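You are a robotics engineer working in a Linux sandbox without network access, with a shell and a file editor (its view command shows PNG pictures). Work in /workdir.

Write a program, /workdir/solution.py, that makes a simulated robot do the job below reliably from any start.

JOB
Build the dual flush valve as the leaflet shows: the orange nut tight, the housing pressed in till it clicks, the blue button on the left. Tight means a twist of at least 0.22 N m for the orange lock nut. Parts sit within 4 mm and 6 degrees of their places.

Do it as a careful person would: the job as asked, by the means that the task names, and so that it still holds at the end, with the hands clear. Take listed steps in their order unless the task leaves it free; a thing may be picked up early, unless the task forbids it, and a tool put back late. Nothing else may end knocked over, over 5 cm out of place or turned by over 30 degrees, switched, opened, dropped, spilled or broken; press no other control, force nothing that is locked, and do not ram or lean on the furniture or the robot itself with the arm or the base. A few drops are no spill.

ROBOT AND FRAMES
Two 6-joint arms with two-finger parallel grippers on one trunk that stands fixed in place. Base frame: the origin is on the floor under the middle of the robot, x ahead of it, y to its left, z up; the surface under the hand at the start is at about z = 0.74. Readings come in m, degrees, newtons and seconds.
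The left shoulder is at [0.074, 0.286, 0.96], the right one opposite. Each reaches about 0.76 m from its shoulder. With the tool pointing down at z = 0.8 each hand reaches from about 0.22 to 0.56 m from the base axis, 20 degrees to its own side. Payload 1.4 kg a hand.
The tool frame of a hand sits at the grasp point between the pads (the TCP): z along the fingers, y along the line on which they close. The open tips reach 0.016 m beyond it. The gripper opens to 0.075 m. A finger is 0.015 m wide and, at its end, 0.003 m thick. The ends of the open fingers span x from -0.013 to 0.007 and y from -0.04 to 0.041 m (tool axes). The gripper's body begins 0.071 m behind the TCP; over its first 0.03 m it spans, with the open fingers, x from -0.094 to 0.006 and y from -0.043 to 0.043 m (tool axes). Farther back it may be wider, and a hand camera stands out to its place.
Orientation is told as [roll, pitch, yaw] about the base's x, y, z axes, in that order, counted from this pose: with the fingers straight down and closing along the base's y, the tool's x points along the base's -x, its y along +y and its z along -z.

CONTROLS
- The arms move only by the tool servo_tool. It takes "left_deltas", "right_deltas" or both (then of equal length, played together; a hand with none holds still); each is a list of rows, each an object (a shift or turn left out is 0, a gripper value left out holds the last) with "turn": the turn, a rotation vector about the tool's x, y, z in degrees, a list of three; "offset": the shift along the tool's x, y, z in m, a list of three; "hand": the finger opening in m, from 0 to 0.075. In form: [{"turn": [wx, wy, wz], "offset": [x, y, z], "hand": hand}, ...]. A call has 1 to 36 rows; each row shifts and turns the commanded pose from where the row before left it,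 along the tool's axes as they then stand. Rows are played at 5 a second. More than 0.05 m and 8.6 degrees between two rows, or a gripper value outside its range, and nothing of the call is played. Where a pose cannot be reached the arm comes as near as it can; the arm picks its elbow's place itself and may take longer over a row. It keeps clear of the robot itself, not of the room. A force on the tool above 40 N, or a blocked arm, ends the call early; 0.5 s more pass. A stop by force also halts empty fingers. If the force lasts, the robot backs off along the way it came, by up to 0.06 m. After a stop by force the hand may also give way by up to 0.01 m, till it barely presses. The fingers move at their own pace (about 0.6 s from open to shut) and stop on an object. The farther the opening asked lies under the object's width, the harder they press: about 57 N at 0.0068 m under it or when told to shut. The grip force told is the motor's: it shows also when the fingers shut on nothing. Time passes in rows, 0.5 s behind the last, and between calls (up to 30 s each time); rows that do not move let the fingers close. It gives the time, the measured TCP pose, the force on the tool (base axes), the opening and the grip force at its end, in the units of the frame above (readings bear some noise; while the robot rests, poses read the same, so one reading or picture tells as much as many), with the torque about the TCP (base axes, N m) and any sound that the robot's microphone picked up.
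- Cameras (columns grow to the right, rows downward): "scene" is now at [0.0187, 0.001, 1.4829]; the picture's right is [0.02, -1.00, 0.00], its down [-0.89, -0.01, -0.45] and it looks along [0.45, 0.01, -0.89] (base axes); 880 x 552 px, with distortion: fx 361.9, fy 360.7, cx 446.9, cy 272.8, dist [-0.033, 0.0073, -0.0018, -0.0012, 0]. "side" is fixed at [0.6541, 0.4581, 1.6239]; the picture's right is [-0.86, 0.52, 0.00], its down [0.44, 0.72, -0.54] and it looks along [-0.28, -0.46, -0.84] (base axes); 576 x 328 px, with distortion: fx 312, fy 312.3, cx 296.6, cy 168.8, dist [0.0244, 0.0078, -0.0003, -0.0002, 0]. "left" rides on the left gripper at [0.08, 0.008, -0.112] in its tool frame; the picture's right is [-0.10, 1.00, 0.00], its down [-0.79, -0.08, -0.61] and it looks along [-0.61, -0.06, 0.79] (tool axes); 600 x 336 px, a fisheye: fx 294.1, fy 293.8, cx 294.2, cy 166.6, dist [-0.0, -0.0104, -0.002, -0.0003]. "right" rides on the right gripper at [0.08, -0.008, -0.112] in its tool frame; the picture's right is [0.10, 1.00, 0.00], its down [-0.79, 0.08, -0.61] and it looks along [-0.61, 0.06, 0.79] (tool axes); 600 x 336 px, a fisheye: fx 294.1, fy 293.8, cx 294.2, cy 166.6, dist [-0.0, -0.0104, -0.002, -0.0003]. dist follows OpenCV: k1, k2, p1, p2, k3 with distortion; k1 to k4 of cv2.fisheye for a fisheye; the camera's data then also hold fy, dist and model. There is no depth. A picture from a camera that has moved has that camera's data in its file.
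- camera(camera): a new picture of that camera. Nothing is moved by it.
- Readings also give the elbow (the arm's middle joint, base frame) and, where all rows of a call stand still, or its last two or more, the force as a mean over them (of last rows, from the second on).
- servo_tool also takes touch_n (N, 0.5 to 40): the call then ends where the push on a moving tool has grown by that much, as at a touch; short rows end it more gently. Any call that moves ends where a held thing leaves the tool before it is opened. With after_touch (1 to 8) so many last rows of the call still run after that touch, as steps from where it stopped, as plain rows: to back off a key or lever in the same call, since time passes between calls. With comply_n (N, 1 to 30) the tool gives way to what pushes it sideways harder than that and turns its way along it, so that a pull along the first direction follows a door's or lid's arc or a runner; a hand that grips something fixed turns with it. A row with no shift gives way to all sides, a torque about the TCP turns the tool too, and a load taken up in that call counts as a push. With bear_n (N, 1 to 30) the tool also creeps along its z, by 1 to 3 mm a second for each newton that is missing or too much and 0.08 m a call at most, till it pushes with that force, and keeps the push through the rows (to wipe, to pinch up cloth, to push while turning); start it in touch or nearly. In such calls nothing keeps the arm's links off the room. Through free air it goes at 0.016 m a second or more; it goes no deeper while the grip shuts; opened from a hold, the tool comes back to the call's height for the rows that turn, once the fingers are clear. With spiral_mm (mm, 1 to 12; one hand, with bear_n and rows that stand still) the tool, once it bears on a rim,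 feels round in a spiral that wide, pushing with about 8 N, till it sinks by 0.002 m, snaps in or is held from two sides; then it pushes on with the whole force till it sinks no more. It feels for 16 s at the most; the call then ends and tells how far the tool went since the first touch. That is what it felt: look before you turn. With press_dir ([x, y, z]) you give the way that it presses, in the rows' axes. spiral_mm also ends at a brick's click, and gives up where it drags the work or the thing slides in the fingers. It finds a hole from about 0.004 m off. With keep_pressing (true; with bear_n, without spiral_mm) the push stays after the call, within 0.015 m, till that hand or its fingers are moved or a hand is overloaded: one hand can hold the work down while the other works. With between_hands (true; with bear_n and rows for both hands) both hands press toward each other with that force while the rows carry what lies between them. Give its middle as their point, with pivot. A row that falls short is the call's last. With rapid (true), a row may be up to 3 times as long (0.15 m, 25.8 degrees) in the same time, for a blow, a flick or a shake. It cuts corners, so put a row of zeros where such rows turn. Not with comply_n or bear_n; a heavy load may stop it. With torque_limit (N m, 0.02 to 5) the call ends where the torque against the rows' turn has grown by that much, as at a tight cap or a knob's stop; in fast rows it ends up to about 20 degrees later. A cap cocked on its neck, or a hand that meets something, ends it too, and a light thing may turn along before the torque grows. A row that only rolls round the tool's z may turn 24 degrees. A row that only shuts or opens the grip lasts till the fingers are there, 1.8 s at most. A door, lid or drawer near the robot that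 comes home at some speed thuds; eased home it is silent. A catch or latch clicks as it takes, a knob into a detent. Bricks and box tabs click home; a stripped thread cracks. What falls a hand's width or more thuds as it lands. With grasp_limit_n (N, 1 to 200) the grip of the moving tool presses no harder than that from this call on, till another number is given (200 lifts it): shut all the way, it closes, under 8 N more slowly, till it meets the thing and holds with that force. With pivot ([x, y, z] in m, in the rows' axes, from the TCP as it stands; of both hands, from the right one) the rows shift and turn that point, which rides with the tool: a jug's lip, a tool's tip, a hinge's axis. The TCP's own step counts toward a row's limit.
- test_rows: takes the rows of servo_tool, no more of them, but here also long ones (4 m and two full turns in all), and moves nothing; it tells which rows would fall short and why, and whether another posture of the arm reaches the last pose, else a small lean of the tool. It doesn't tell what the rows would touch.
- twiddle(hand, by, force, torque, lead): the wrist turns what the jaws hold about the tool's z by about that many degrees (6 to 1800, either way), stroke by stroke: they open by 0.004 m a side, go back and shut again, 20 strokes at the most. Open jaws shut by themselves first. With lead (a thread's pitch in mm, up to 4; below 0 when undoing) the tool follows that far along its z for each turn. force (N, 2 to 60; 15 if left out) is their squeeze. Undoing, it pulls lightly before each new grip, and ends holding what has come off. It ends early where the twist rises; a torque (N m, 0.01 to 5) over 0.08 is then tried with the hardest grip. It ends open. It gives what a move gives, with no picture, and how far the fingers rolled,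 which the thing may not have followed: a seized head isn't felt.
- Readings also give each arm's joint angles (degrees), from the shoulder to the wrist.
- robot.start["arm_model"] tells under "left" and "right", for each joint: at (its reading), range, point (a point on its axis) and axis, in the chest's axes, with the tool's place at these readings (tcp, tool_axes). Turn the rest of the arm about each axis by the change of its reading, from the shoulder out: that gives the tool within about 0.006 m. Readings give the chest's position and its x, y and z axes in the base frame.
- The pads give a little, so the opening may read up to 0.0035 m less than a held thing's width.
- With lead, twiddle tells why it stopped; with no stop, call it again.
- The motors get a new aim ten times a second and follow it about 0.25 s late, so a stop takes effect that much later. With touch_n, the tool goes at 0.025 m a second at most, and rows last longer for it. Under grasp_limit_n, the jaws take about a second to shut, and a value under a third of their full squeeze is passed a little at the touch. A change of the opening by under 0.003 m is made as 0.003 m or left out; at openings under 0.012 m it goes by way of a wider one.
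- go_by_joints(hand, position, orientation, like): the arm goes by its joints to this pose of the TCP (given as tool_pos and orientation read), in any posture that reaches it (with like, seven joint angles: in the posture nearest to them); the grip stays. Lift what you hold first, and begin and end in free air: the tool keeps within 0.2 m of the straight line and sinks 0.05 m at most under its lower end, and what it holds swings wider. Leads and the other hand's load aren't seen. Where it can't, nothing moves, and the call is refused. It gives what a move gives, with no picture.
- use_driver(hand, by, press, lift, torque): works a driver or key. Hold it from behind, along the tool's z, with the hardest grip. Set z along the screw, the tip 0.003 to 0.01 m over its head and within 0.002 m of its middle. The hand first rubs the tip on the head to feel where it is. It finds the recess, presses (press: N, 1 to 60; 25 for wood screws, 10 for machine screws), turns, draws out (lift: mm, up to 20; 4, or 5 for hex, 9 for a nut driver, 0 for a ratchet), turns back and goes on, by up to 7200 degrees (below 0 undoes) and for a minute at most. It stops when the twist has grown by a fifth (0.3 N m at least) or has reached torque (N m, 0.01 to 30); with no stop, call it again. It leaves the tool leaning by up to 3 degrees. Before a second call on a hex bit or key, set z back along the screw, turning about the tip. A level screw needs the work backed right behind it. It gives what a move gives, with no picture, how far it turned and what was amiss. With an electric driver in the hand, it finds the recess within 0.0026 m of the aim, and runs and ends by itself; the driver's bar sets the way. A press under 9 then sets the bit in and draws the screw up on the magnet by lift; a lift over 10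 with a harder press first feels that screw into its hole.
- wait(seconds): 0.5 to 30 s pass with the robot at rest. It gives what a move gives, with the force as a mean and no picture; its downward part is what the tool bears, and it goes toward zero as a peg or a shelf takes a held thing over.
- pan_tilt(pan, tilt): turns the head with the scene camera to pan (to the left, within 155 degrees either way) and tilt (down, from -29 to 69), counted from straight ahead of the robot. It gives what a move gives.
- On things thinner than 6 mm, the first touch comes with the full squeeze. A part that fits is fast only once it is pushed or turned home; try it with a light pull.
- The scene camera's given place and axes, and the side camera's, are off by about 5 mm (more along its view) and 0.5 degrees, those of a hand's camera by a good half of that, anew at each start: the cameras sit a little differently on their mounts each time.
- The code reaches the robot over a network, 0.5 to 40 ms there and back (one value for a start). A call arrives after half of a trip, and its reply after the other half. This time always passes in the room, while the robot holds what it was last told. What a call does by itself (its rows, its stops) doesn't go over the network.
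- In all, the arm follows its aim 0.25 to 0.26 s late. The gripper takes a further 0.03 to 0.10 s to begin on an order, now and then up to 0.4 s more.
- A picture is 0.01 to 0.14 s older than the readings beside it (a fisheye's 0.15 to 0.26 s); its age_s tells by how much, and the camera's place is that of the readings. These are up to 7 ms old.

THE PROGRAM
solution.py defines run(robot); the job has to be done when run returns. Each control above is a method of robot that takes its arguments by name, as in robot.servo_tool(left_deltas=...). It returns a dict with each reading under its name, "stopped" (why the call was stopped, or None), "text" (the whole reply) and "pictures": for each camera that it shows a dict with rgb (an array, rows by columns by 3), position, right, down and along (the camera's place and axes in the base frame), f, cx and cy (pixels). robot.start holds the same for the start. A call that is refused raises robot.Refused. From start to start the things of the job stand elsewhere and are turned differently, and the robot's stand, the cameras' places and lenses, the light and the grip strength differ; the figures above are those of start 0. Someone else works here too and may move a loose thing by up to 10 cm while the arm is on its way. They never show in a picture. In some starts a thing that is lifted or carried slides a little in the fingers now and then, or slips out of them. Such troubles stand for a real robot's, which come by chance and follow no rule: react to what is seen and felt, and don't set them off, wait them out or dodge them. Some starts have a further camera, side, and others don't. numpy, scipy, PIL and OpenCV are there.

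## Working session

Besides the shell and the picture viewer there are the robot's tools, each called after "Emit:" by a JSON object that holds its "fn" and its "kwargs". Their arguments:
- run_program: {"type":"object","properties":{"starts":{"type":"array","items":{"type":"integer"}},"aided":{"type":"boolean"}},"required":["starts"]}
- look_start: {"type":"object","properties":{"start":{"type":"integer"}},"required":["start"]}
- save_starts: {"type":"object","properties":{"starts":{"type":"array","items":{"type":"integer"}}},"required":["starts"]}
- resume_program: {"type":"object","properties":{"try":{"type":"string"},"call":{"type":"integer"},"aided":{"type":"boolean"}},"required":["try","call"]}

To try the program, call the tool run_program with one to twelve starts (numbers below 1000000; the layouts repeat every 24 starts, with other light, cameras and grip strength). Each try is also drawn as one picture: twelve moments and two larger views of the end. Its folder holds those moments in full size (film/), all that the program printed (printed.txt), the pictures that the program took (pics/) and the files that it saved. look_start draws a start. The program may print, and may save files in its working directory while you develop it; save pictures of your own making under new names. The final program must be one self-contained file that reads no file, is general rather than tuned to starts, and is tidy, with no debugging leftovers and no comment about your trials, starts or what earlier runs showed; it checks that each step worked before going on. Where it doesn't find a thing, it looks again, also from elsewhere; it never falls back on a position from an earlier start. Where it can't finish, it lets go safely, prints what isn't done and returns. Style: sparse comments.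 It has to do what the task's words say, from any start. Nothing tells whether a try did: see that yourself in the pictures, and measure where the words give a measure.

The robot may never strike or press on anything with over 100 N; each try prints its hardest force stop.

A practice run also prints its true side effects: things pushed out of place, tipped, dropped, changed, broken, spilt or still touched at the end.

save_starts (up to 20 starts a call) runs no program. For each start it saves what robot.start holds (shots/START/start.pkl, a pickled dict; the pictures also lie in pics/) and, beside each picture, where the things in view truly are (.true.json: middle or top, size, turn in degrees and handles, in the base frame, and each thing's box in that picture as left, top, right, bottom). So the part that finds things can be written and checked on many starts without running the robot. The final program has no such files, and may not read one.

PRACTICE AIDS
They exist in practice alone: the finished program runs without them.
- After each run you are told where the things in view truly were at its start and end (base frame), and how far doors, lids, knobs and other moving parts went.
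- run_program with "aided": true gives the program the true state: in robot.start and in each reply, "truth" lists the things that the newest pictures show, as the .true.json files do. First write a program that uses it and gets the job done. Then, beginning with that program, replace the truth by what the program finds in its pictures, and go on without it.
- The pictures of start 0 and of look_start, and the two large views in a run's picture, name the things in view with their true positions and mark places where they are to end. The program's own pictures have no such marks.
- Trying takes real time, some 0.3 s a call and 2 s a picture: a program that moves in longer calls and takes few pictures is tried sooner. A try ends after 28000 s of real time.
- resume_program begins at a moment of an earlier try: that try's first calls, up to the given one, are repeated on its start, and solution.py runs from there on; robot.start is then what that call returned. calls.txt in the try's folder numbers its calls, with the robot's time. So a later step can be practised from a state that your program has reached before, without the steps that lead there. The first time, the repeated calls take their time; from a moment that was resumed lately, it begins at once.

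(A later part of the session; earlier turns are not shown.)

```bash
cd /workdir; cat src/j_run.py; cat src/d_arm.py
```

```text
# ---------------------------------------------------------------- the job

NUT_WIDTH, PITCH, NUT_HOME, SWING = 57.4 * MM, 2 * MM, 23.9 * MM, 18 * MM
TIGHT, ENOUGH = 0.42, 0.3
TWIST_PER_TURN = 0.04 / DEG


class Job(Fitter):
    def sweep(self, nut):
        """Arm, tilt and the first and last azimuth of the longest stroke with which the nut can be turned."""
        plans, azimuths = [], np.radians(np.arange(150, -151, -10))
        for arm, tilt in product(self.arms, np.radians([40, 46, 52])):
            space, run = Space(self.scene, arm, False, {nut: None}), []
            for azimuth in azimuths:
                q = arm.solve(nut_hold(nut, azimuth, tilt), 2)
                free = q is not None and awkward(q) < 1.2 and min(space.clearance(q, w, False) for w in (NUT_WIDTH, OPEN)) > 1.5 * MM
                run = (run + [(azimuth, awkward(q))])[-13:] if free else []
                if len(run) > 3:
                    plans.append((np.mean(run, axis=0)[1] - 0.2 * len(run), arm, tilt, run[0][0], azimuth))
        if not plans:
            raise Trouble("there is no room to turn it")
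        return min(plans, key=lambda plan: plan[0])[1:]

    def swing(self, nut, arm, tilt, azimuth):
        """Takes the open fingers round to this azimuth, measures the nut's height and puts them on it."""
        arm.opening = OPEN
        if np.linalg.norm(arm.pose[:3, 3] - nut.pose[:3, 3]) < 45 * MM:
            arm.glide(raised(arm.pose, SWING), HERE, rest=1)
        else:
            self.go(arm, raised(nut_hold(nut, azimuth, tilt), arm.headroom(nut_hold(nut, azimuth, tilt), 100 * MM)))
            self.look([arm])
        arm.glide(raised(nut_hold(nut, azimuth, tilt), SWING) @ CONTACT, CONTACT)
        self.scene.loosen((0, 0), (0.3, 0.7))
        self.look([arm], {nut: spread(nut.pose, (0.2, 0.2, 1.0, 0, 0, 0), nut.pose[:3, 3])})
        arm.glide(nut_hold(nut, azimuth, tilt), HERE)
        arm.settle(nut_hold(nut, azimuth, tilt) @ CONTACT, CONTACT, within(2, 1.3, 3, 8), 4)

    def stroke(self, nut, arm, angle, squeeze, idle):
        """Turns the nut clockwise, near its end in small steps; gives the twists met beyond the idle ones."""
        arm.set_fingers(0, 8, grasp_limit_n=squeeze)
        if abs(arm.width - NUT_WIDTH) > 4 * MM:
            raise Trouble("the fingers missed it")
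        frame, turned, twists = inv(arm.pose) @ nut.pose, 0, [0]
        while turned < angle - DEG and not is_tight(twists):
            near = nut.level < NUT_HOME + 1.8 * MM or twists[-1] > 0.15
            step = np.clip((TIGHT - twists[-1]) / TWIST_PER_TURN + DEG, 3 * DEG, 10 * DEG) if near else angle / 2
            turned = min(turned + step, angle)
            arm.glide(nut.pose @ upright((0, 0, 0), -turned), frame, push=2 if squeeze > 12 else 1, rest=2)
            twists.append(arm.torque[2] - np.median(idle or arm.torque[2]))
            if twists[-1] < 0.12:
                idle.append(arm.torque[2])
        arm.relax()
        arm.set_fingers(OPEN, 5)
        nut.attach(self.scene.outlet, raised(nut.pose, -PITCH * turned / (2 * np.pi)))
        return twists

    def back_off(self, nut, arm, tilt, azimuth):
        """Turns a nut that binds a little way back."""
        self.swing(nut, arm, tilt, azimuth)
        arm.set_fingers(0, 8, grasp_limit_n=28)
        arm.glide(nut.pose @ upright((0, 0, 0), 35 * DEG), inv(arm.pose) @ nut.pose)
        arm.set_fingers(OPEN)

    def tighten(self, nut, _):
        arm, tilt, first, last = self.sweep(nut)
        idle, levels = [], []
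        for _ in range(int(20 * 120 * DEG / (first - last)) + 15):
            self.swing(nut, arm, tilt, first)
            levels.append(nut.level)
            slow = len(levels) > 4 and levels[-5] - levels[-1] < PITCH * (first - last) / np.pi
            twists = self.stroke(nut, arm, first - last, 28 if slow or nut.level < NUT_HOME + 1.8 * MM else 14, idle)
            if is_tight(twists) and nut.level < NUT_HOME + 2.5 * MM:
                arm.rise(110 * MM)
                print("The nut is tight: %.2f N m beyond the idle twist." % max(twists))
                return
            if is_tight(twists):
                self.back_off(nut, arm, tilt, last)
        raise Trouble("it does not get tight")

    def install(self, part, attempt):
        scene = self.scene
        allowed = min(2.4 + 0.3 * attempt, 3.6) * MM

        def seated():
            on_outlet = part.parent and part.parent is not scene.board and part.parent not in self.arms
            return on_outlet and scene.misplaced(part) < allowed and part.pressed == (part.snug or part.clicks)

        if not seated() and part.parent not in self.arms:
            self.locate([part], part)
            if not seated():
                self.fetch(part)
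        if not seated():
            self.insert(part)
            self.release(part)
        if not seated():
            raise Trouble("it is not in its place")

    def recover(self, part, regrip):
        """Brings both hands into a clear state."""
        for arm in self.arms:
            if arm.held and arm.width < 5 * MM:
                self.lose(arm.held)
            if not arm.held:
                if arm.opening < 5 * MM:
                    arm.set_fingers(arm.width + TAKE_GAP)
                if arm.pose[2, 3] < BOARD_Z + 0.22:
                    arm.rise(70 * MM)
        if regrip and part.parent in self.arms:
            if self.scene.threaded(part):
                self.release(part)
            else:
                self.set_aside(part)

    def persist(self, step, part, tries):
        for attempt in range(tries):
            try:
                return step(part, attempt)
            except Trouble as trouble:
                print("The %s: %s." % (part.name, trouble))
                regrip = isinstance(trouble, Misfit) or attempt % 3 == 2 or attempt == tries - 1
            for _ in range(3):
                with suppress(Trouble):
                    self.recover(part, regrip)
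                    break
        raise Trouble("the %s could not be finished" % part.name)

    def build(self, todo):
        nut, housing, buttons = self.parts[5], self.parts[9], self.parts[10:]
        for _ in range(3):
            with suppress(Trouble):
                self.calibrate()
                self.locate(self.parts)
                break
        for part in self.parts:
            self.persist(self.install, part, 9)
            if part is nut:
                self.persist(self.tighten, nut, 4)
            if part in buttons:
                part.attach(housing, part.pose)
            todo.remove(part.name)
        todo.append("centring of the top")
        self.persist(self.install, housing, 5)
        todo.pop()


def nut_hold(nut, azimuth, tilt):
    """The tool's pose on the nut's rim, with the fingertips above the sockets."""
    return pose((*nut.pose[:2, 3], BOARD_Z + max(nut.level + 16 * MM, 46.5 * MM)), attitude(azimuth, tilt)) @ inv(CONTACT)


def is_tight(twists):
    return twists[-1] >= TIGHT or (len(twists) > 4 and min(twists[-4:]) > ENOUGH)


def run(robot):
    job = Job(robot)
    todo = [part.name for part in job.parts]
    try:
        job.build(todo)
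        print("The valve is built.")
    except Trouble as trouble:
        print("Stopped: %s. Not done: %s." % (trouble, ", ".join(todo)))
    for arm in job.arms + job.arms:
        with suppress(Trouble):
            job.park(arm)
# ---------------------------------------------------------------- soft arms

LIMITS = np.radians([[-148, 173], [-88, 118], [14, 175], [-88, 88], [2, 178], [-118, 118]])
SPARE = np.radians([3, 3, 11, 3, 3, 3])
STIFFNESS = np.array([80.0, 80.0, 80.0, 10.0, 10.0, 10.0])
LAG = np.radians([0.25, 1.0, 0.65, 0.6, 0.6, 0.6])
SCATTER = np.radians([0.05, 0.18, 0.3, 0.12, 0.07, 0.08])
OPEN = 0.075
LINKS = 18

# An arm's error state: joint offsets, sag, nudges of its base and of its tool, and play in the joints.
ERRORS = 27
OFFSET, SAG, BASE, TIP, PLAY = slice(0, 6), slice(6, 9), slice(9, 15), slice(15, 21), slice(21, ERRORS)
PLAY_SPREAD = np.radians([0.15, 0.15, 0.15, 0.25, 0.25, 0.25])
ARM_SPREAD = np.r_[np.radians([0.7, 0.7, 0.8, 2.5, 2.2, 2.2, 1.5, 1.5, 1.5]),
                   np.repeat([2 * MM, 0.5 * DEG, 1 * MM, 0.3 * DEG], 3), PLAY_SPREAD]
TRIMMED_AT = np.radians([0, 15, 90, 75, 90, 0])


def pose_read(reply, hand):
    turn = Rotation.from_euler("xyz", reply[hand + "_orientation"], degrees=True).as_matrix()
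    return pose(reply[hand + "_tool_pos"], turn @ DOWN)


def row_between(a, b):
    step = inv(a) @ b
    return {"offset": step[:3, 3].round(4).tolist(), "turn": np.degrees(rotvec(step[:3, :3])).round(2).tolist()}


class Arm:
    """Keeps the commanded joint angles, and a model of where the tool truly is at given readings."""

    def __init__(self, robot, hand, error):
        self.robot, self.hand, self.error = robot, hand, error
        self.other = self.parent = self.held = None
        self.clicked = False
        self.read(robot.start)
        self.aim = self.q_seen = self.q
        self.lags, self.bias = np.array([LAG, LAG]), np.zeros(6)
        self.ordered = pose_read(robot.start, hand)
        self.opening = OPEN
        self.told_mount = inv(pose_read(robot.start, hand)) @ Picture(robot.start["pictures"][hand]).told
        self.mount = self.told_mount

    def read(self, reply):
        self.q = inverse(self.hand, pose_read(reply, self.hand))
        if self.q is None:
            self.q = np.radians(np.delete(reply[self.hand + "_joint angles"], 2))
        self.width = reply[self.hand + "_grip_width"]
        self.force = np.array(reply[self.hand + "_contact_force"])
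        self.torque = np.array(reply[self.hand + "_wrist_torque"])
        self.clicked |= "heard: snap" in reply.get("text", "")

    def bend(self, q, error):
        pitch = np.cumsum(q[1:4])
        reach = np.array([0.264 * np.sin(pitch[0]), 0.252 * np.sin(pitch[1] - 0.24), 0.15 * np.sin(pitch[2])])
        sag = np.r_[0, error[SAG] * np.cumsum(reach[::-1])[::-1], 0, 0]
        return error[OFFSET] + sag + error[PLAY]

    def prior(self):
        """The errors' covariance. In one posture the offsets hardly move the tool from where it is read."""
        root = np.diag(ARM_SPREAD)
        bends = np.array([self.bend(TRIMMED_AT, error) for error in root[:BASE.start]])
        root[BASE][:3, :BASE.start] = -self.jacobian(np.zeros(3), TRIMMED_AT)[:3] @ bends.T
        return root @ root.T

    def base(self):
        shoulder = pose((0.06, 0.3 * SIDE[self.hand], 0.96))
        return nudge(shoulder, self.error[BASE]) @ inv(shoulder)

    def true(self, q):
        return self.base() @ forward(self.hand, q + self.bend(q, self.error)) @ nudge(HERE, self.error[TIP])

    def solve(self, tool, spare=1.0):
        """The readings at which the tool is truly at this pose with some travel to spare, or None."""
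        links = inverse(self.hand, inv(self.base()) @ tool @ inv(nudge(HERE, self.error[TIP])))
        if links is None:
            return None
        q = links - self.bend(links - self.bend(links, self.error), self.error)
        return q if np.all((q > LIMITS[:, 0] + spare * SPARE) & (q < LIMITS[:, 1] - spare * SPARE)) else None

    def headroom(self, tool, height):
        """How much of this height the tool can rise from that pose."""
        return next((h for h in np.arange(height, 0, -5 * MM) if self.solve(raised(tool, h)) is not None), 0)

    @property
    def pose(self):
        return self.true(self.q)

    def jacobian(self, point, q=None):
        tool, points, axes = linkage(self.hand, self.q if q is None else q)
        return np.hstack([np.cross(axes, apply(tool, point) - points), axes]).T

    def balls(self, q, width):
        """Rows of centre and radius that outline the gripper and the arm."""
        gripper = gripper_balls(round(width / MM))
        _, joints, axes = linkage(self.hand, q + self.bend(q, self.error))
        links = [np.linspace(joints[i], joints[i + 1], n) for i, n in ((1, 7), (2, 7), (3, 3))]
        links = apply(self.base(), np.vstack(links + [joints[4] + 0.04 * SIDE[self.hand] * axes[4]]))
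        return np.vstack([np.c_[apply(self.true(q), gripper[:, :3]), gripper[:, 3]], np.c_[links, [0.055] * LINKS]])

    def command(self, aims, rest=3, **options):
        aims = [np.clip(q, LIMITS[:, 0] + 0.3 * DEG, LIMITS[:, 1] - 0.3 * DEG) for q in aims]
        rows, last = [], self.aim
        for aim in aims:
            step = gap(forward(self.hand, aim), forward(self.hand, last))
            n = int(max(np.linalg.norm(step[:3]) / 0.04, np.linalg.norm(step[3:]) / (7 * DEG))) + 1
            for q in np.linspace(last, aim, n + 1)[1:]:
                rows.append(row_between(self.ordered, forward(self.hand, q)))
                self.ordered = self.ordered @ pose(rows[-1]["offset"], rot(np.radians(rows[-1]["turn"])))
            last = aim
        rows += [{}] * rest
        rows[0] = {**rows[0], "hand": self.opening}
        for i in range(0, len(rows), 36):
            try:
                reply = self.robot.servo_tool(**{self.hand + "_deltas": rows[i:i + 36]}, **options)
            except self.robot.Refused as refusal:
                self.reset()
                raise Trouble(str(refusal)) from refusal
            self.read(reply)
            self.other.read(reply)
            if reply["stopped"] or "out of reach" in reply["text"] or "leant on" in reply["text"]:
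                self.reset()
                raise Trouble("the %s arm was held up: %s" % (self.hand, reply["stopped"] or "no room"))
        self.aim = last
        return reply

    def reset(self):
        """Makes the present pose the commanded one."""
        self.aim, self.ordered, self.bias = self.q, forward(self.hand, self.q), np.zeros(6)
        angles = Rotation.from_matrix(self.ordered[:3, :3] @ DOWN).as_euler("xyz", degrees=True)
        try:
            self.read(self.robot.go_by_joints(hand=self.hand, position=self.ordered[:3, 3].tolist(), orientation=angles.tolist(),
                                              like=np.insert(np.degrees(self.q), 2, 0).tolist()))
        except self.robot.Refused as refusal:
            print("The %s arm keeps its last command: %s" % (self.hand, refusal))

    def lag(self, way):
        return np.where(way < 0, -self.lags[0], self.lags[1])

    def learn(self, moved):
        """Notes how far the joints that moved through free air trail their aims."""
        lead = self.aim - self.q
        for way, lags in zip((-1, 1), self.lags):
            seen = np.clip(way * lead, 0.5 * LAG, 2 * LAG)
            lags += 0.4 * (way * moved > 0.2 * DEG) * (seen - lags)

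    def follow(self, path, rest=4, bias=None, **options):
        """Goes through these readings, aiming ahead of each joint by its friction and, to press, by bias."""
        lead, last, aims = np.clip(self.aim - self.bias - self.q, -1.5 * LAG, 1.5 * LAG), self.q, []
        moved, pressing = np.zeros(6), bias is not None
        biases = np.linspace(self.bias, bias if pressing else np.zeros(6), len(path) + 1)[1:]
        for q, self.bias in zip(path, biases):
            moves = np.abs(q - last) > 0.15 * DEG
            lead = np.where(moves, self.lag(q - last), lead)
            moved = np.where(moves, q - last + moved * (moved * (q - last) > 0), moved)
            last = np.where(moves, q, last)
            aims.append(q + lead + self.bias)
        reply = self.command(aims, rest, **options)
        if not pressing:
            self.learn(moved * (np.abs(moved) > 0.8 * DEG))
        return reply

    def glide(self, goal, frame, step=10 * MM, push=None, **options):
        """Takes a frame that rides on the tool straight to goal, pressing down there with push newtons."""
        start = self.pose @ frame
        way = gap(goal, start)
        rows = int(max(np.linalg.norm(way[:3]) / step, np.linalg.norm(way[3:]) / (6 * DEG))) + 2
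        path = [self.solve(nudge(start, way * share) @ inv(frame), 0) for share in np.linspace(0, 1, rows + 1)[1:]]
        if any(q is None for q in path):
            raise Trouble("the way is out of reach")
        bias = None if push is None else -push * self.jacobian(frame[:3, 3], path[-1])[2] / STIFFNESS
        return self.follow(path, bias=bias, **options)

    def rise(self, height):
        height = self.headroom(self.pose, height)
        if height:
            self.glide(raised(self.pose, height), HERE)

    def relax(self):
        self.bias = np.zeros(6)
        self.command(np.linspace(self.aim, self.q, 4)[1:])

    def trim(self, goal, frame, weights):
        """One small step that brings the frame riding on the tool nearer to goal, by as few joints as will do."""
        miss = weights @ gap(goal, self.pose @ frame)
        slopes = weights @ self.jacobian(frame[:3, 3])
        before, lead, best = self.q, self.aim - self.q, (np.inf, None)
        for code in range(1, 64):
            use = (code >> np.arange(6) & 1) > 0
            step = np.zeros(6)
            part = slopes[:, use]
            step[use] = np.linalg.solve(part.T @ part + np.eye(use.sum()) / (3 * DEG) ** 2, part.T @ miss)
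            slack = np.clip(1 - lead / self.lag(step), 0, 1)
            noise = use * SCATTER * (1 + 0.5 * slack) * np.linalg.norm(slopes, axis=0)
            best = min(best, (np.sum((miss - slopes @ step) ** 2) + np.sum(noise ** 2), code, step))
        step = best[2]
        lag = self.lag(step)
        self.command([np.where(step != 0, self.q + step + lag * np.maximum(lead / lag + 0.05, 0.9), self.aim)])
        self.learn(self.q - before)

    def settle(self, goal, frame, weights, tries=6):
        for _ in range(tries):
            if self.miss(goal, frame, weights) < 1:
                return
            self.trim(goal, frame, weights)

    def miss(self, goal, frame, weights):
        miss = weights @ gap(goal, self.pose @ frame)
        return max(np.hypot(*miss[:2]), abs(miss[2]), np.hypot(*miss[3:5]), abs(miss[5]))

    def set_fingers(self, opening, rest=6, **options):
        self.opening = float(np.clip(opening, 0, OPEN))
        return self.command([self.aim], rest, **options)


def within(sideways, height, lean, yaw):
    """Weights for misses of a pose, from what is allowed in mm and degrees."""
    return np.diag(1 / np.array([sideways * MM, sideways * MM, height * MM, lean * DEG, lean * DEG, yaw * DEG]))
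```

```bash
cd /workdir; cat src/e_scene.py; cat src/c_shapes.py
```

```text
# ---------------------------------------------------------------- what is known of the scene

def spread(centre, sizes, origin):
    """Nudges of a frame at origin that shift and turn it about the pose centre by these mm and degrees."""
    r = centre[:3, :3]
    swing = np.cross(r.T, origin - centre[:3, 3]).T
    return np.block([[r, swing], [np.zeros((3, 3)), r]]) * (np.array(sizes) * np.repeat([MM, DEG], 3))


class Fixture:
    def __init__(self, shape, state):
        self.shape, self.state, self.parent = shape, state, None

    @property
    def pose(self):
        return upright((self.state[0], self.state[1], BOARD_Z), self.state[2])


ROUND = 24


class Part:
    """A part rides on its parent: the board, the outlet, another part or an arm. Measures are given in mm and N.

    seat: its place in the outlet's frame; gates: its heights there when it meets a guide; grips: rows of height,
    width and the azimuths from which the fingers may come; play: how far it may miss its guides; sway: how far it
    may shift and lean once seated; drop: how far over its seat it is let go; snug: whether it is a push fit;
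    clicks: whether it slides in freely and then latches.
    """

    def __init__(self, name, shape, tint, symmetry, seat, gates, grips, guides=(),
                 play=0.8, sway=(0.4, 0.7), drop=0, squeeze=18, snug=False, clicks=False):
        self.name, self.shape, self.tint, self.symmetry = name, shape, tint, symmetry
        self.seat, self.gates, self.drop = pose(np.array(seat) * MM), np.atleast_1d(gates) * MM, drop * MM
        self.entry, self.bottom, self.height = self.gates[0], self.seat[2, 3], shape.skin[:, 2].max()
        self.grips, self.guides, self.play, self.sway, self.squeeze = grips, guides, play, sway, squeeze
        self.snug, self.clicks, self.pressed, self.tried = snug, clicks, False, []
        self.parent = self.local = None

    @property
    def pose(self):
        return self.parent.pose @ self.local

    @property
    def level(self):
        """How high its foot is over the board."""
        return self.pose[2, 3] - BOARD_Z

    @property
    def strain(self):
        """How the fingers squash it, if it is soft."""
        if not (self.squeeze < 8 and isinstance(self.parent, Arm)):
            return HERE
        across = self.local[1, :3]
        return pose(r=np.eye(3) + np.outer(across, across) * min(self.parent.width / MM / self.grips[0][1] - 1, 0))

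    def attach(self, parent, world):
        self.parent, self.local = parent, inv(parent.pose) @ world

    def follow(self, fit):
        self.local = inv(fit.poses.get(self.parent, self.parent.pose)) @ fit.poses[self]


def valve_parts():
    """The parts in the leaflet's order."""
    around, across, square = range(0, 360, 15), (90, 270), (0, 90, 180, 270)
    seal = Part("red seal", seal_shape(), "red", ROUND, (0, 0, 30.8), 70, [(15, 24, around)], squeeze=5, snug=True)
    tube = Part("overflow tube", tube_shape(), "grey", ROUND, (0, 0, 45.8), 70, [(g, 20, around) for g in (55, 68)],
                squeeze=30, snug=True)
    green = Part("green float", float_shape(20), "green", ROUND, (0, 0, 51.5), 125.8, [(14, 35, around)], [tube])
    blue = Part("blue float", float_shape(30), "blue", ROUND, (0, 0, 71.5), 125.8, [(18, 35, around)], [tube])
    cage = Part("cage", cage_shape(), "pale", ROUND, (0, 0, 35.5), 101.5, [(75, 43, around)], [blue], 0.7)
    nut = Part("orange nut", nut_shape(), "orange", ROUND, (0, 0, 35.5), 102.5, [(19, 57.4, around)], [cage], 0.6)
    legs = [Part(name, leg_shape(), "pale", ROUND, (0, y, 19), 34.8, [(g, 12, around) for g in (85, 110)], (), 0.8, (0.1, 1))
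            for name, y in (("left leg", SOCKET_Y), ("right leg", -SOCKET_Y))]
    bridge = Part("bridge", bridge_shape(), "pale", 2, (0, 0, 140.6), 155, [(g, 32, across) for g in (9, 12)], legs,
                  0.55, (1.5, 0.7), squeeze=25)
    housing = Part("button housing", housing_shape(), "pale", 2, (0, 0, 144), 151.5, [(20, 34, across), (20, 60, (0, 180))],
                   [bridge], 0.45, (1.5, 0.7), squeeze=45, clicks=True)
    buttons = [Part(tint + " button", button_shape(dot), tint, 4, (0, y, 130), (156, 142), [(47, 22.4, square)], [housing],
                    0.6, drop=8) for tint, dot, y in (("blue", 6.5, POCKET_Y), ("green", 3.5, -POCKET_Y))]
    return [seal, tube, green, blue, cage, nut, *legs, bridge, housing, *buttons]


SOUND = 0.42


class Scene:
    """One Kalman filter over both arms' errors and the places of board and outlet."""

    def __init__(self, robot):
        self.robot = robot
        self.state = np.r_[np.zeros(2 * ERRORS), 0.46, 0.03, 0, 0.46, 0.03, 0]
        self.arms = [Arm(robot, hand, self.state[ERRORS * i:][:ERRORS]) for i, hand in enumerate(HANDS)]
        self.arms[0].other, self.arms[1].other = self.arms[::-1]
        self.cov = block_diag(*(arm.prior() for arm in self.arms), np.zeros((6, 6)))
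        self.board, self.outlet = Fixture(board_shape(), self.state[-6:-3]), Fixture(outlet_shape(), self.state[-3:])
        self.anchors = self.arms + [self.board, self.outlet]
        self.parts, self.blind = valve_parts(), True
        self.loosen((60, 2), (1, 0.3))

    def loosen(self, together, apart, play=0):
        """Allows for board and outlet having moved by these mm and degrees, and for more play in the joints."""
        for sizes, who in ((together, [[1, 1], [1, 1]]), (apart, [[0, 0], [0, 1]])):
            self.cov[-6:, -6:] += np.kron(who, np.diag([sizes[0] * MM, sizes[0] * MM, sizes[1] * DEG]) ** 2)
        for i in range(2):
            self.cov[ERRORS * i:, ERRORS * i:][PLAY, PLAY] += np.diag(play * PLAY_SPREAD) ** 2

    def shoot(self, arm):
        picture = Picture(self.robot.camera(camera=arm.hand)["pictures"][arm.hand])
        picture.arm, picture.width, picture.mount = arm, arm.width, arm.mount
        q = inverse(arm.hand, picture.told @ inv(arm.told_mount))
        arm.q = arm.q if q is None else q
        picture.camera = inv(self.board.pose) @ arm.pose @ arm.mount
        return picture

    def age(self):
        """Forgets the play of the joints as far as they have moved."""
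        keep, fresh = np.ones(len(self.state)), np.zeros(len(self.state))
        for i, arm in enumerate(self.arms):
            share = np.exp(-np.abs(arm.q - arm.q_seen) / (12 * DEG) - 0.02)
            keep[ERRORS * i:][PLAY], fresh[ERRORS * i:][PLAY] = share, (1 - share ** 2) * PLAY_SPREAD ** 2
            arm.q_seen = arm.q
        self.state *= keep
        self.cov = self.cov * np.outer(keep, keep) + np.diag(fresh)
        self.loosen((0.05, 0.02), (0.05, 0.03))

    def _nudges(self, change):
        """How a change of the state would nudge the anchors."""
        before, kept = [a.pose for a in self.anchors], self.state.copy()
        self.state += change
        after = [a.pose for a in self.anchors]
        self.state[:] = kept
        return np.concatenate([gap(a, b) for a, b in zip(after, before)])

    def screens(self, things, place):
        out = [(thing, thing.shape, place(thing), 1 * MM) for thing in things]
        return out + [(arm, gripper_solid(round(arm.width / MM)), place(arm), 1.5 * MM) for arm in self.arms]

    def fit(self, pictures, free=None, tries=60):
        """Fits board, outlet and the free parts, each with its spread, to new pictures. Nothing is taken over yet."""
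        free = free or {}
        values, vectors = np.linalg.eigh(self.cov)
        root = vectors * np.sqrt(np.maximum(values, 0))
        u, s, vt = np.linalg.svd(np.array([self._nudges(1e-3 * c) for c in root.T]).T / 1e-3, full_matrices=False)
        things = self.anchors + list(free)
        known = [self.board, self.outlet] + [part for part in self.parts if part.parent]
        start = {thing: thing.pose for thing in self.anchors}

        def world(thing, x):
            base = start[thing] if thing in start else world(thing.parent, x) @ thing.local
            return nudge(base, x[6 * things.index(thing):][:6]) if thing in things else base

        terms = []
        for picture in pictures:
            def place(thing, arm=picture.arm):
                strain = getattr(thing, "strain", HERE)
                return lambda x: inv(world(arm, x) @ arm.mount) @ world(thing, x) @ strain
            screens = self.screens(known, place)
            for thing in things[2:]:
                others = [screen[1:] for screen in screens if screen[0] is not thing]
                terms.append(Term(picture, thing.shape, place(thing), others, thing=thing))
        fit = Fit(terms, block_diag((u * s)[:, :18], *free.values()), tries)
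        fit.gain, fit.poses = root @ vt[:18].T, {thing: world(thing, fit.x) for thing in things}
        return fit

    def accept(self, fit):
        self.state += fit.gain @ fit.z[:18]
        self.cov -= fit.gain @ (np.eye(18) - inv(fit.info)[:18, :18]) @ fit.gain.T
        for thing in fit.poses:
            if thing.parent:
                thing.follow(fit)
        for term in fit.terms:
            term.picture.camera = inv(fit.poses[self.board]) @ fit.poses[term.picture.arm] @ term.picture.arm.mount

    def fit_mount(self, arm, pictures):
        """Finds how the camera sits from pictures of the fingers."""
        terms = [Term(picture, finger_edges(picture.width), lambda x: inv(nudge(arm.told_mount, x))) for picture in pictures]
        fit = Fit(terms, np.repeat([3 * MM, 0.3 * DEG], 3))
        arm.mount = nudge(arm.told_mount, fit.x)
        return fit.support > 0.5

    def mouth(self, part):
        """The part's pose as it meets its guides, where these stand now."""
        if not part.guides:
            return self.outlet.pose @ pose((*part.seat[:2, 3], part.entry))
        tops = np.array([apply(guide.pose, guide.height * UP) for guide in part.guides])
        yaw = yaw_of(self.outlet.pose)
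        if len(tops) == 2:
            yaw = np.arctan2(tops[1, 0] - tops[0, 0], tops[0, 1] - tops[1, 1])
        elif part.symmetry != ROUND:
            yaw += wrap(yaw_of(part.guides[0].pose) - yaw, np.pi)
        return upright((*tops.mean(0)[:2], BOARD_Z + part.entry), yaw) @ pose((*part.seat[:2, 3], 0))

    def course(self, part, level):
        """Where the part belongs at this height on its way from its guides' mouth to its seat."""
        place = raised(self.mouth(part), level - part.entry)
        share = 0 if part.drop else 1 if part.pressed else np.clip((part.entry - level) / min(40 * MM, part.entry - part.bottom), 0, 1)
        return nudge(place, share * gap(self.outlet.pose @ part.seat, place) * (1, 1, 0, 0, 0, 1))

    def threaded(self, part):
        """Whether the part is on its guides."""
        near = np.hypot(*gap(part.pose, self.course(part, part.level))[:2]) < 20 * MM and lean_of(part.pose) < 14 * DEG
        return part.pressed or near and part.bottom - 8 * MM < part.level < part.entry - 1.5 * MM

    def misplaced(self, part):
        """How far the part's foot or top is from its seat."""
        seat = self.course(part, part.bottom)
        off = (part.pose - seat) @ np.array([[0, 0, 0, 1], [0, 0, min(part.height, 80 * MM), 1]]).T
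        return max(np.hypot(*off[:2]).max(), abs(off[2, 0]))

    def agreement(self, fit, picture):
        """How well the picture shows board and outlet where the fit has laid them; 1 if it shows little of them."""
        things = (self.board, self.outlet)
        return fit.backing(*things, picture=picture) if fit.count(*things, picture=picture) > 60 else 1.0

    def mend(self, picture, agreement):
        """Searches more widely in a picture that does not agree with the scene."""
        kept = self.cov.copy()
        self.loosen((3, 1), (2, 2), 3)
        fit = self.fit([picture], tries=400)
        if max(agreement + 0.07, 0.33) < self.agreement(fit, picture) < 1:
            self.accept(fit)
            return True
        self.cov = kept.copy()
        self.loosen((10, 1), (50, 12))
        if agreement < 0.3 and self.sight(picture):
            return True
        self.cov = kept
        return False

    def sight(self, picture):
        """Finds the outlet by its yellow strip."""
        arm, kept, best = picture.arm, (self.state.copy(), self.cov.copy()), (0.0, None)
        ends = (STRIP + [[0, 30, 0], [0, -30, 0]]) * MM

        def expected(change):
            self.state += change
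            pixels = picture.project(apply(inv(arm.pose @ arm.mount) @ self.outlet.pose, ends)).ravel()
            self.state -= change
            return pixels

        for pixels in strip_ends(picture, arm.pose @ arm.mount):
            for _ in range(4):
                here = expected(0)
                slopes = np.array([expected(step) - here for step in 1e-5 * np.eye(len(self.state))]).T / 1e-5
                gain = self.cov @ slopes.T @ inv(slopes @ self.cov @ slopes.T + 9 * np.eye(4))
                self.state[:] = kept[0] + gain @ (pixels.ravel() - here + slopes @ (self.state - kept[0]))
            self.cov -= gain @ slopes @ self.cov
            fit = self.fit([picture], tries=200)
            if fit.count(self.outlet) > 120 and fit.backing(self.outlet) > max(best[0], 0.4):
                self.accept(fit)
                best = fit.backing(self.outlet), (self.state.copy(), self.cov.copy(), picture.camera)
            self.state[:], self.cov = kept[0], kept[1].copy()
        if best[1]:
            self.state[:], self.cov, picture.camera = best[1]
        return best[1] is not None


def strip_ends(picture, camera):
    """For each yellow patch of about the strip's size, the pixels of its left and right end."""
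    red, green, blue = np.moveaxis(picture.rgb, 2, 0)
    yellow = (np.minimum(red, green) - blue) / (np.maximum(red, green) + 20)
    raised = yellow - cv2.morphologyEx(yellow, cv2.MORPH_OPEN, np.ones((25, 25), np.uint8))
    labels, count = ndimage.label((raised > 0.2) & (green > 0.65 * red) & (red > 0.8 * green))
    for label in 1 + np.flatnonzero(np.bincount(labels.ravel())[1:] > 40):
        pixels = np.argwhere(labels == label)[:, ::-1]
        rays = picture.rays(pixels) @ camera[:3, :3].T
        spots = camera[:3, 3] + rays * ((BOARD_Z + STRIP[2] * MM - camera[2, 3]) / np.minimum(rays[:, 2:], -0.1))
        middle = spots.mean(0)
        sizes, axes = np.linalg.eigh(np.cov(spots[:, :2].T))
        width, length = np.sqrt(12 * np.abs(sizes))
        if 0.04 < length < 0.08 and 0.005 < width < 0.018 and middle[0] < 0.62:
            half = np.r_[axes[:, 1], 0] * np.sign(axes[1, 1]) * length / 2
            yield picture.project(apply(inv(camera), [middle + half, middle - half]))
# ---------------------------------------------------------------- gripper, fixtures and parts

FINGER_TIP = 16 * MM
FINGER_BACK = np.array([(6.6, 3.0, 15), (6.65, 3.7, 11), (6.7, 4.35, 7), (6.75, 5.8, -1), (6.8, 7.2, -10),
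                        (6.9, 11.0, -20), (7.0, 14.8, -29), (7.05, 18.05, -37), (7.1, 21.3, -45), (7.2, 24.45, -53)])
FINGER_FACE = np.array([(-5.8, 0.1, 14), (-11.1, 0.1, 8), (-16.3, 0.1, 2), (-25.7, 0.7, -8), (-35.5, 1.4, -19),
                        (-44.7, 1.9, -30)])


def finger_edges(width):
    shape, w = Shape(), width / 2 / MM
    for s in (-1, 1):
        for path, out in ((FINGER_BACK, s), (FINGER_FACE, -s)):
            path = (path + (0, w, 0)) * (1, s, 1)
            for a, b in zip(path, path[1:]):
                shape.line(a, b, (0, out, 0), BRIGHT, 2.0)
        for k in (0.6, 0.7, 0.8):
            shape.line((6.6, s * (w + k), 16), (6.6, s * (w + k + 1.3), 16), (1, 0, 1), BRIGHT)
    return shape


@lru_cache(None)
def gripper_solid(millimetres):
    shape, w = Shape(), millimetres / 2
    for s in (-1, 1):
        common = [(1, 0, 0, 7), (0, -s, 0, -w), (-1, 0, 0.9, 18.4), (0, 0, 1, 16), (0, 0, -1, 75)]
        shape.hull(common + [(0, s, 0.165, w + 5.4)])
        shape.hull(common + [(0, s, 0.4, w + 3), (0, s, 0, w + 27)])
    return shape.box(50, 64, -90, -63, (-42, 0)).tube(30, -200, -90, 0, (-44, 0))


@lru_cache(None)
def gripper_balls(millimetres):
    """Rows of centre and radius that outline the gripper, its camera and the wrist."""
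    w, balls = millimetres / 2, []
    for z in (16, 13, 10, 6, 2, -3, -9, -16, -24, -32, -40, -48, -56):
        thick = np.interp(-z, -FINGER_BACK[:, 2], FINGER_BACK[:, 1])
        far = np.interp(-z, (-16, -2, 30, 48), (-4, -16.5, -46, -90))
        for k in np.linspace(0, 1, int((6.6 - far) / (5 if z > 0 else 10)) + 2):
            for y in (w, w + thick * (1 - 0.5 * k)):
                balls += [(6.6 + (far - 6.6) * k, s * y, z, 0.03 * (16 - z)) for s in (-1, 1)]
    span = max(w + 18, 42)
    balls += [(x, y, -74, 11) for x in np.linspace(-86, -2, 8) for y in np.linspace(-span, span, 9)]
    balls += [(x, 0, -120, 5) for x in range(0, 80, 10)] + [(86, y, -119, 18) for y in (-8, 8)]
    balls += [(-44, 0, z, 36) for z in (-110, -130, -150, -170)]
    return np.array(balls) * MM


SOCKET_Y, POCKET_Y = 45.0, 14.1
PEGS = ((65, -115), (65, -165))
HOLDERS = ((65, -240), (65, -300))
MAT_X, MAT_HALF = -20.4, (147.1, 387.9)
STRIP = np.array([-46.7, 0, 11.6])


def outlet_shape():
    s = Shape().rect(55, 75, 11.6, step=4).box(55, 75, 0, 11.6)
    s.rect(5.2, 30, STRIP[2], STRIP[:2], -unit(np.array([1, 0.8, -1.8])))
    s.rect(27, 56.1, 17.2, trim=3, step=3).box(27, 56.1, 11.6, 17.2)
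    s.circle(25, 35.5).circle(19, 35.5).wall(25, 19, 35.5).tube(25, 17.2, 35.5, 19).tube(19, 17.2, 28)
    s.wall(6, 31.5, 67).circle(4.2, 70).tube(6, 20, 68.5)
    for at in ((0, SOCKET_Y), (0, -SOCKET_Y)):
        s.circle(10, 34.8, at).circle(6.2, 33.8, at, BRIGHT).wall(10, 19, 34.8, at).tube(10, 17.2, 34.8, 7.2, at)
    return s


def board_shape():
    s = Shape().rect(*MAT_HALF, 0, (MAT_X, 0), BRIGHT, 8).box(150, 390, -9, 0, (MAT_X, 0))
    for at in PEGS:
        s.circle(13, 25.6, at).circle(2.9, 25.6, at, BRIGHT).wall(13, 2, 25.6, at).tube(13, 0, 25.6, 2.9, at)
    for at in HOLDERS:
        s.circle(11.1, 13.7, at).wall(11.1, 1, 13.7, at).tube(11.1, 0, 13.7, 6.2, at)
    return s


def sleeve(shape, outer, z0, z1, bore):
    return shape.circle(outer, z0).circle(outer, z1).wall(outer, z0, z1).tube(outer, z0, z1, bore)


def seal_shape():
    s = sleeve(Shape(), 17.8, 0, 4.1, 6.5).filled_ring(15, 2).filled_ring(9.5, 12)
    return s.circle(12, 14.8).wall(12, 4.1, 14.8).tube(12, 0, 14.8, 6.5).circle(6.5, 14.8).circle(6.5, 0)


def tube_shape():
    s = sleeve(Shape(), 14, 0, 5.7, 6.5).filled_ring(8, 10, 40, 70)
    return s.circle(10, 80).wall(10, 5.7, 80).tube(10, 0, 80, 6.5).circle(6.5, 80).circle(6.5, 0)


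def float_shape(height):
    s = sleeve(Shape(), 17.5, 0, height, 11.3).filled_ring(14.5, 3, height - 3)
    return s.circle(11.3, height - 0.3).circle(11.3, 0.3)


def cage_shape():
    s = sleeve(sleeve(Shape(), 24.7, 0, 4, 18.5), 21.5, 73, 82, 18.5).filled_ring(21, 2, 78)
    return s.circle(18.5, 82).circle(18.5, 0).wall(21.5, 8, 73).tube(21.5, 4, 73, 18.5)


def nut_shape():
    s = sleeve(Shape(), 28.7, 0, 19, 25.3).filled_ring(26.5, 5, 16)
    return s.tube(28.7, 15, 19, 22).circle(22, 19).circle(25.3, 0)


def leg_shape():
    s = Shape().wall(6, 1, 125.3).circle(6, 125.3).circle(6, 0).tube(6, 0, 125.3).filled([0], [0], range(20, 125, 8))
    return s.wall(3.5, 125.3, 135).circle(3, 136).tube(3.2, 125.3, 136)


def bridge_shape():
    s = Shape().filled((-12, 12), range(-50, 51, 10), [6]).filled([0], (-32, 32), [6])
    for z in (0, 11):
        s.rect(15.5, 55.5, z, trim=3).rect(9.3, 21.4, z, hint=BRIGHT)
        s.circle(3.9, z, (0, SOCKET_Y), BRIGHT).circle(3.9, z, (0, -SOCKET_Y), BRIGHT)
    return s.box(15.5, 55.5, 0, 11)


def housing_shape():
    s = Shape().rounded(17, 30, 8, 24, 2.2).rounded(9, 21, 0.3, 12, 1.8).box(8.4, 20.4, 0.9, 8.7)
    s.box(16.3, 29.3, 8.7, 11.9).box(16.3, 2.1, 12, 23.3).filled((-14, 14), range(-28, 29, 7), [23.5])
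    for k in (-1, 1):
        s.box(2.1, 29.3, 12, 23.3, (14.2 * k, 0)).box(16.3, 1.55, 12, 23.3, (0, 27.75 * k))
        s.rect(12.05, 12.05, 24, (0, POCKET_Y * k), step=2).circle(3.1, 12, (0, POCKET_Y * k), BRIGHT)
    return s


def button_shape(dot):
    s = Shape().block(11.2, 11.2, 26, 48).filled((-9, 9), (-9, 9), (28, 37, 46))
    return s.circle(dot, 48, hint=-BRIGHT).wall(2.5, 1, 26).tube(2.5, 0, 26)
```

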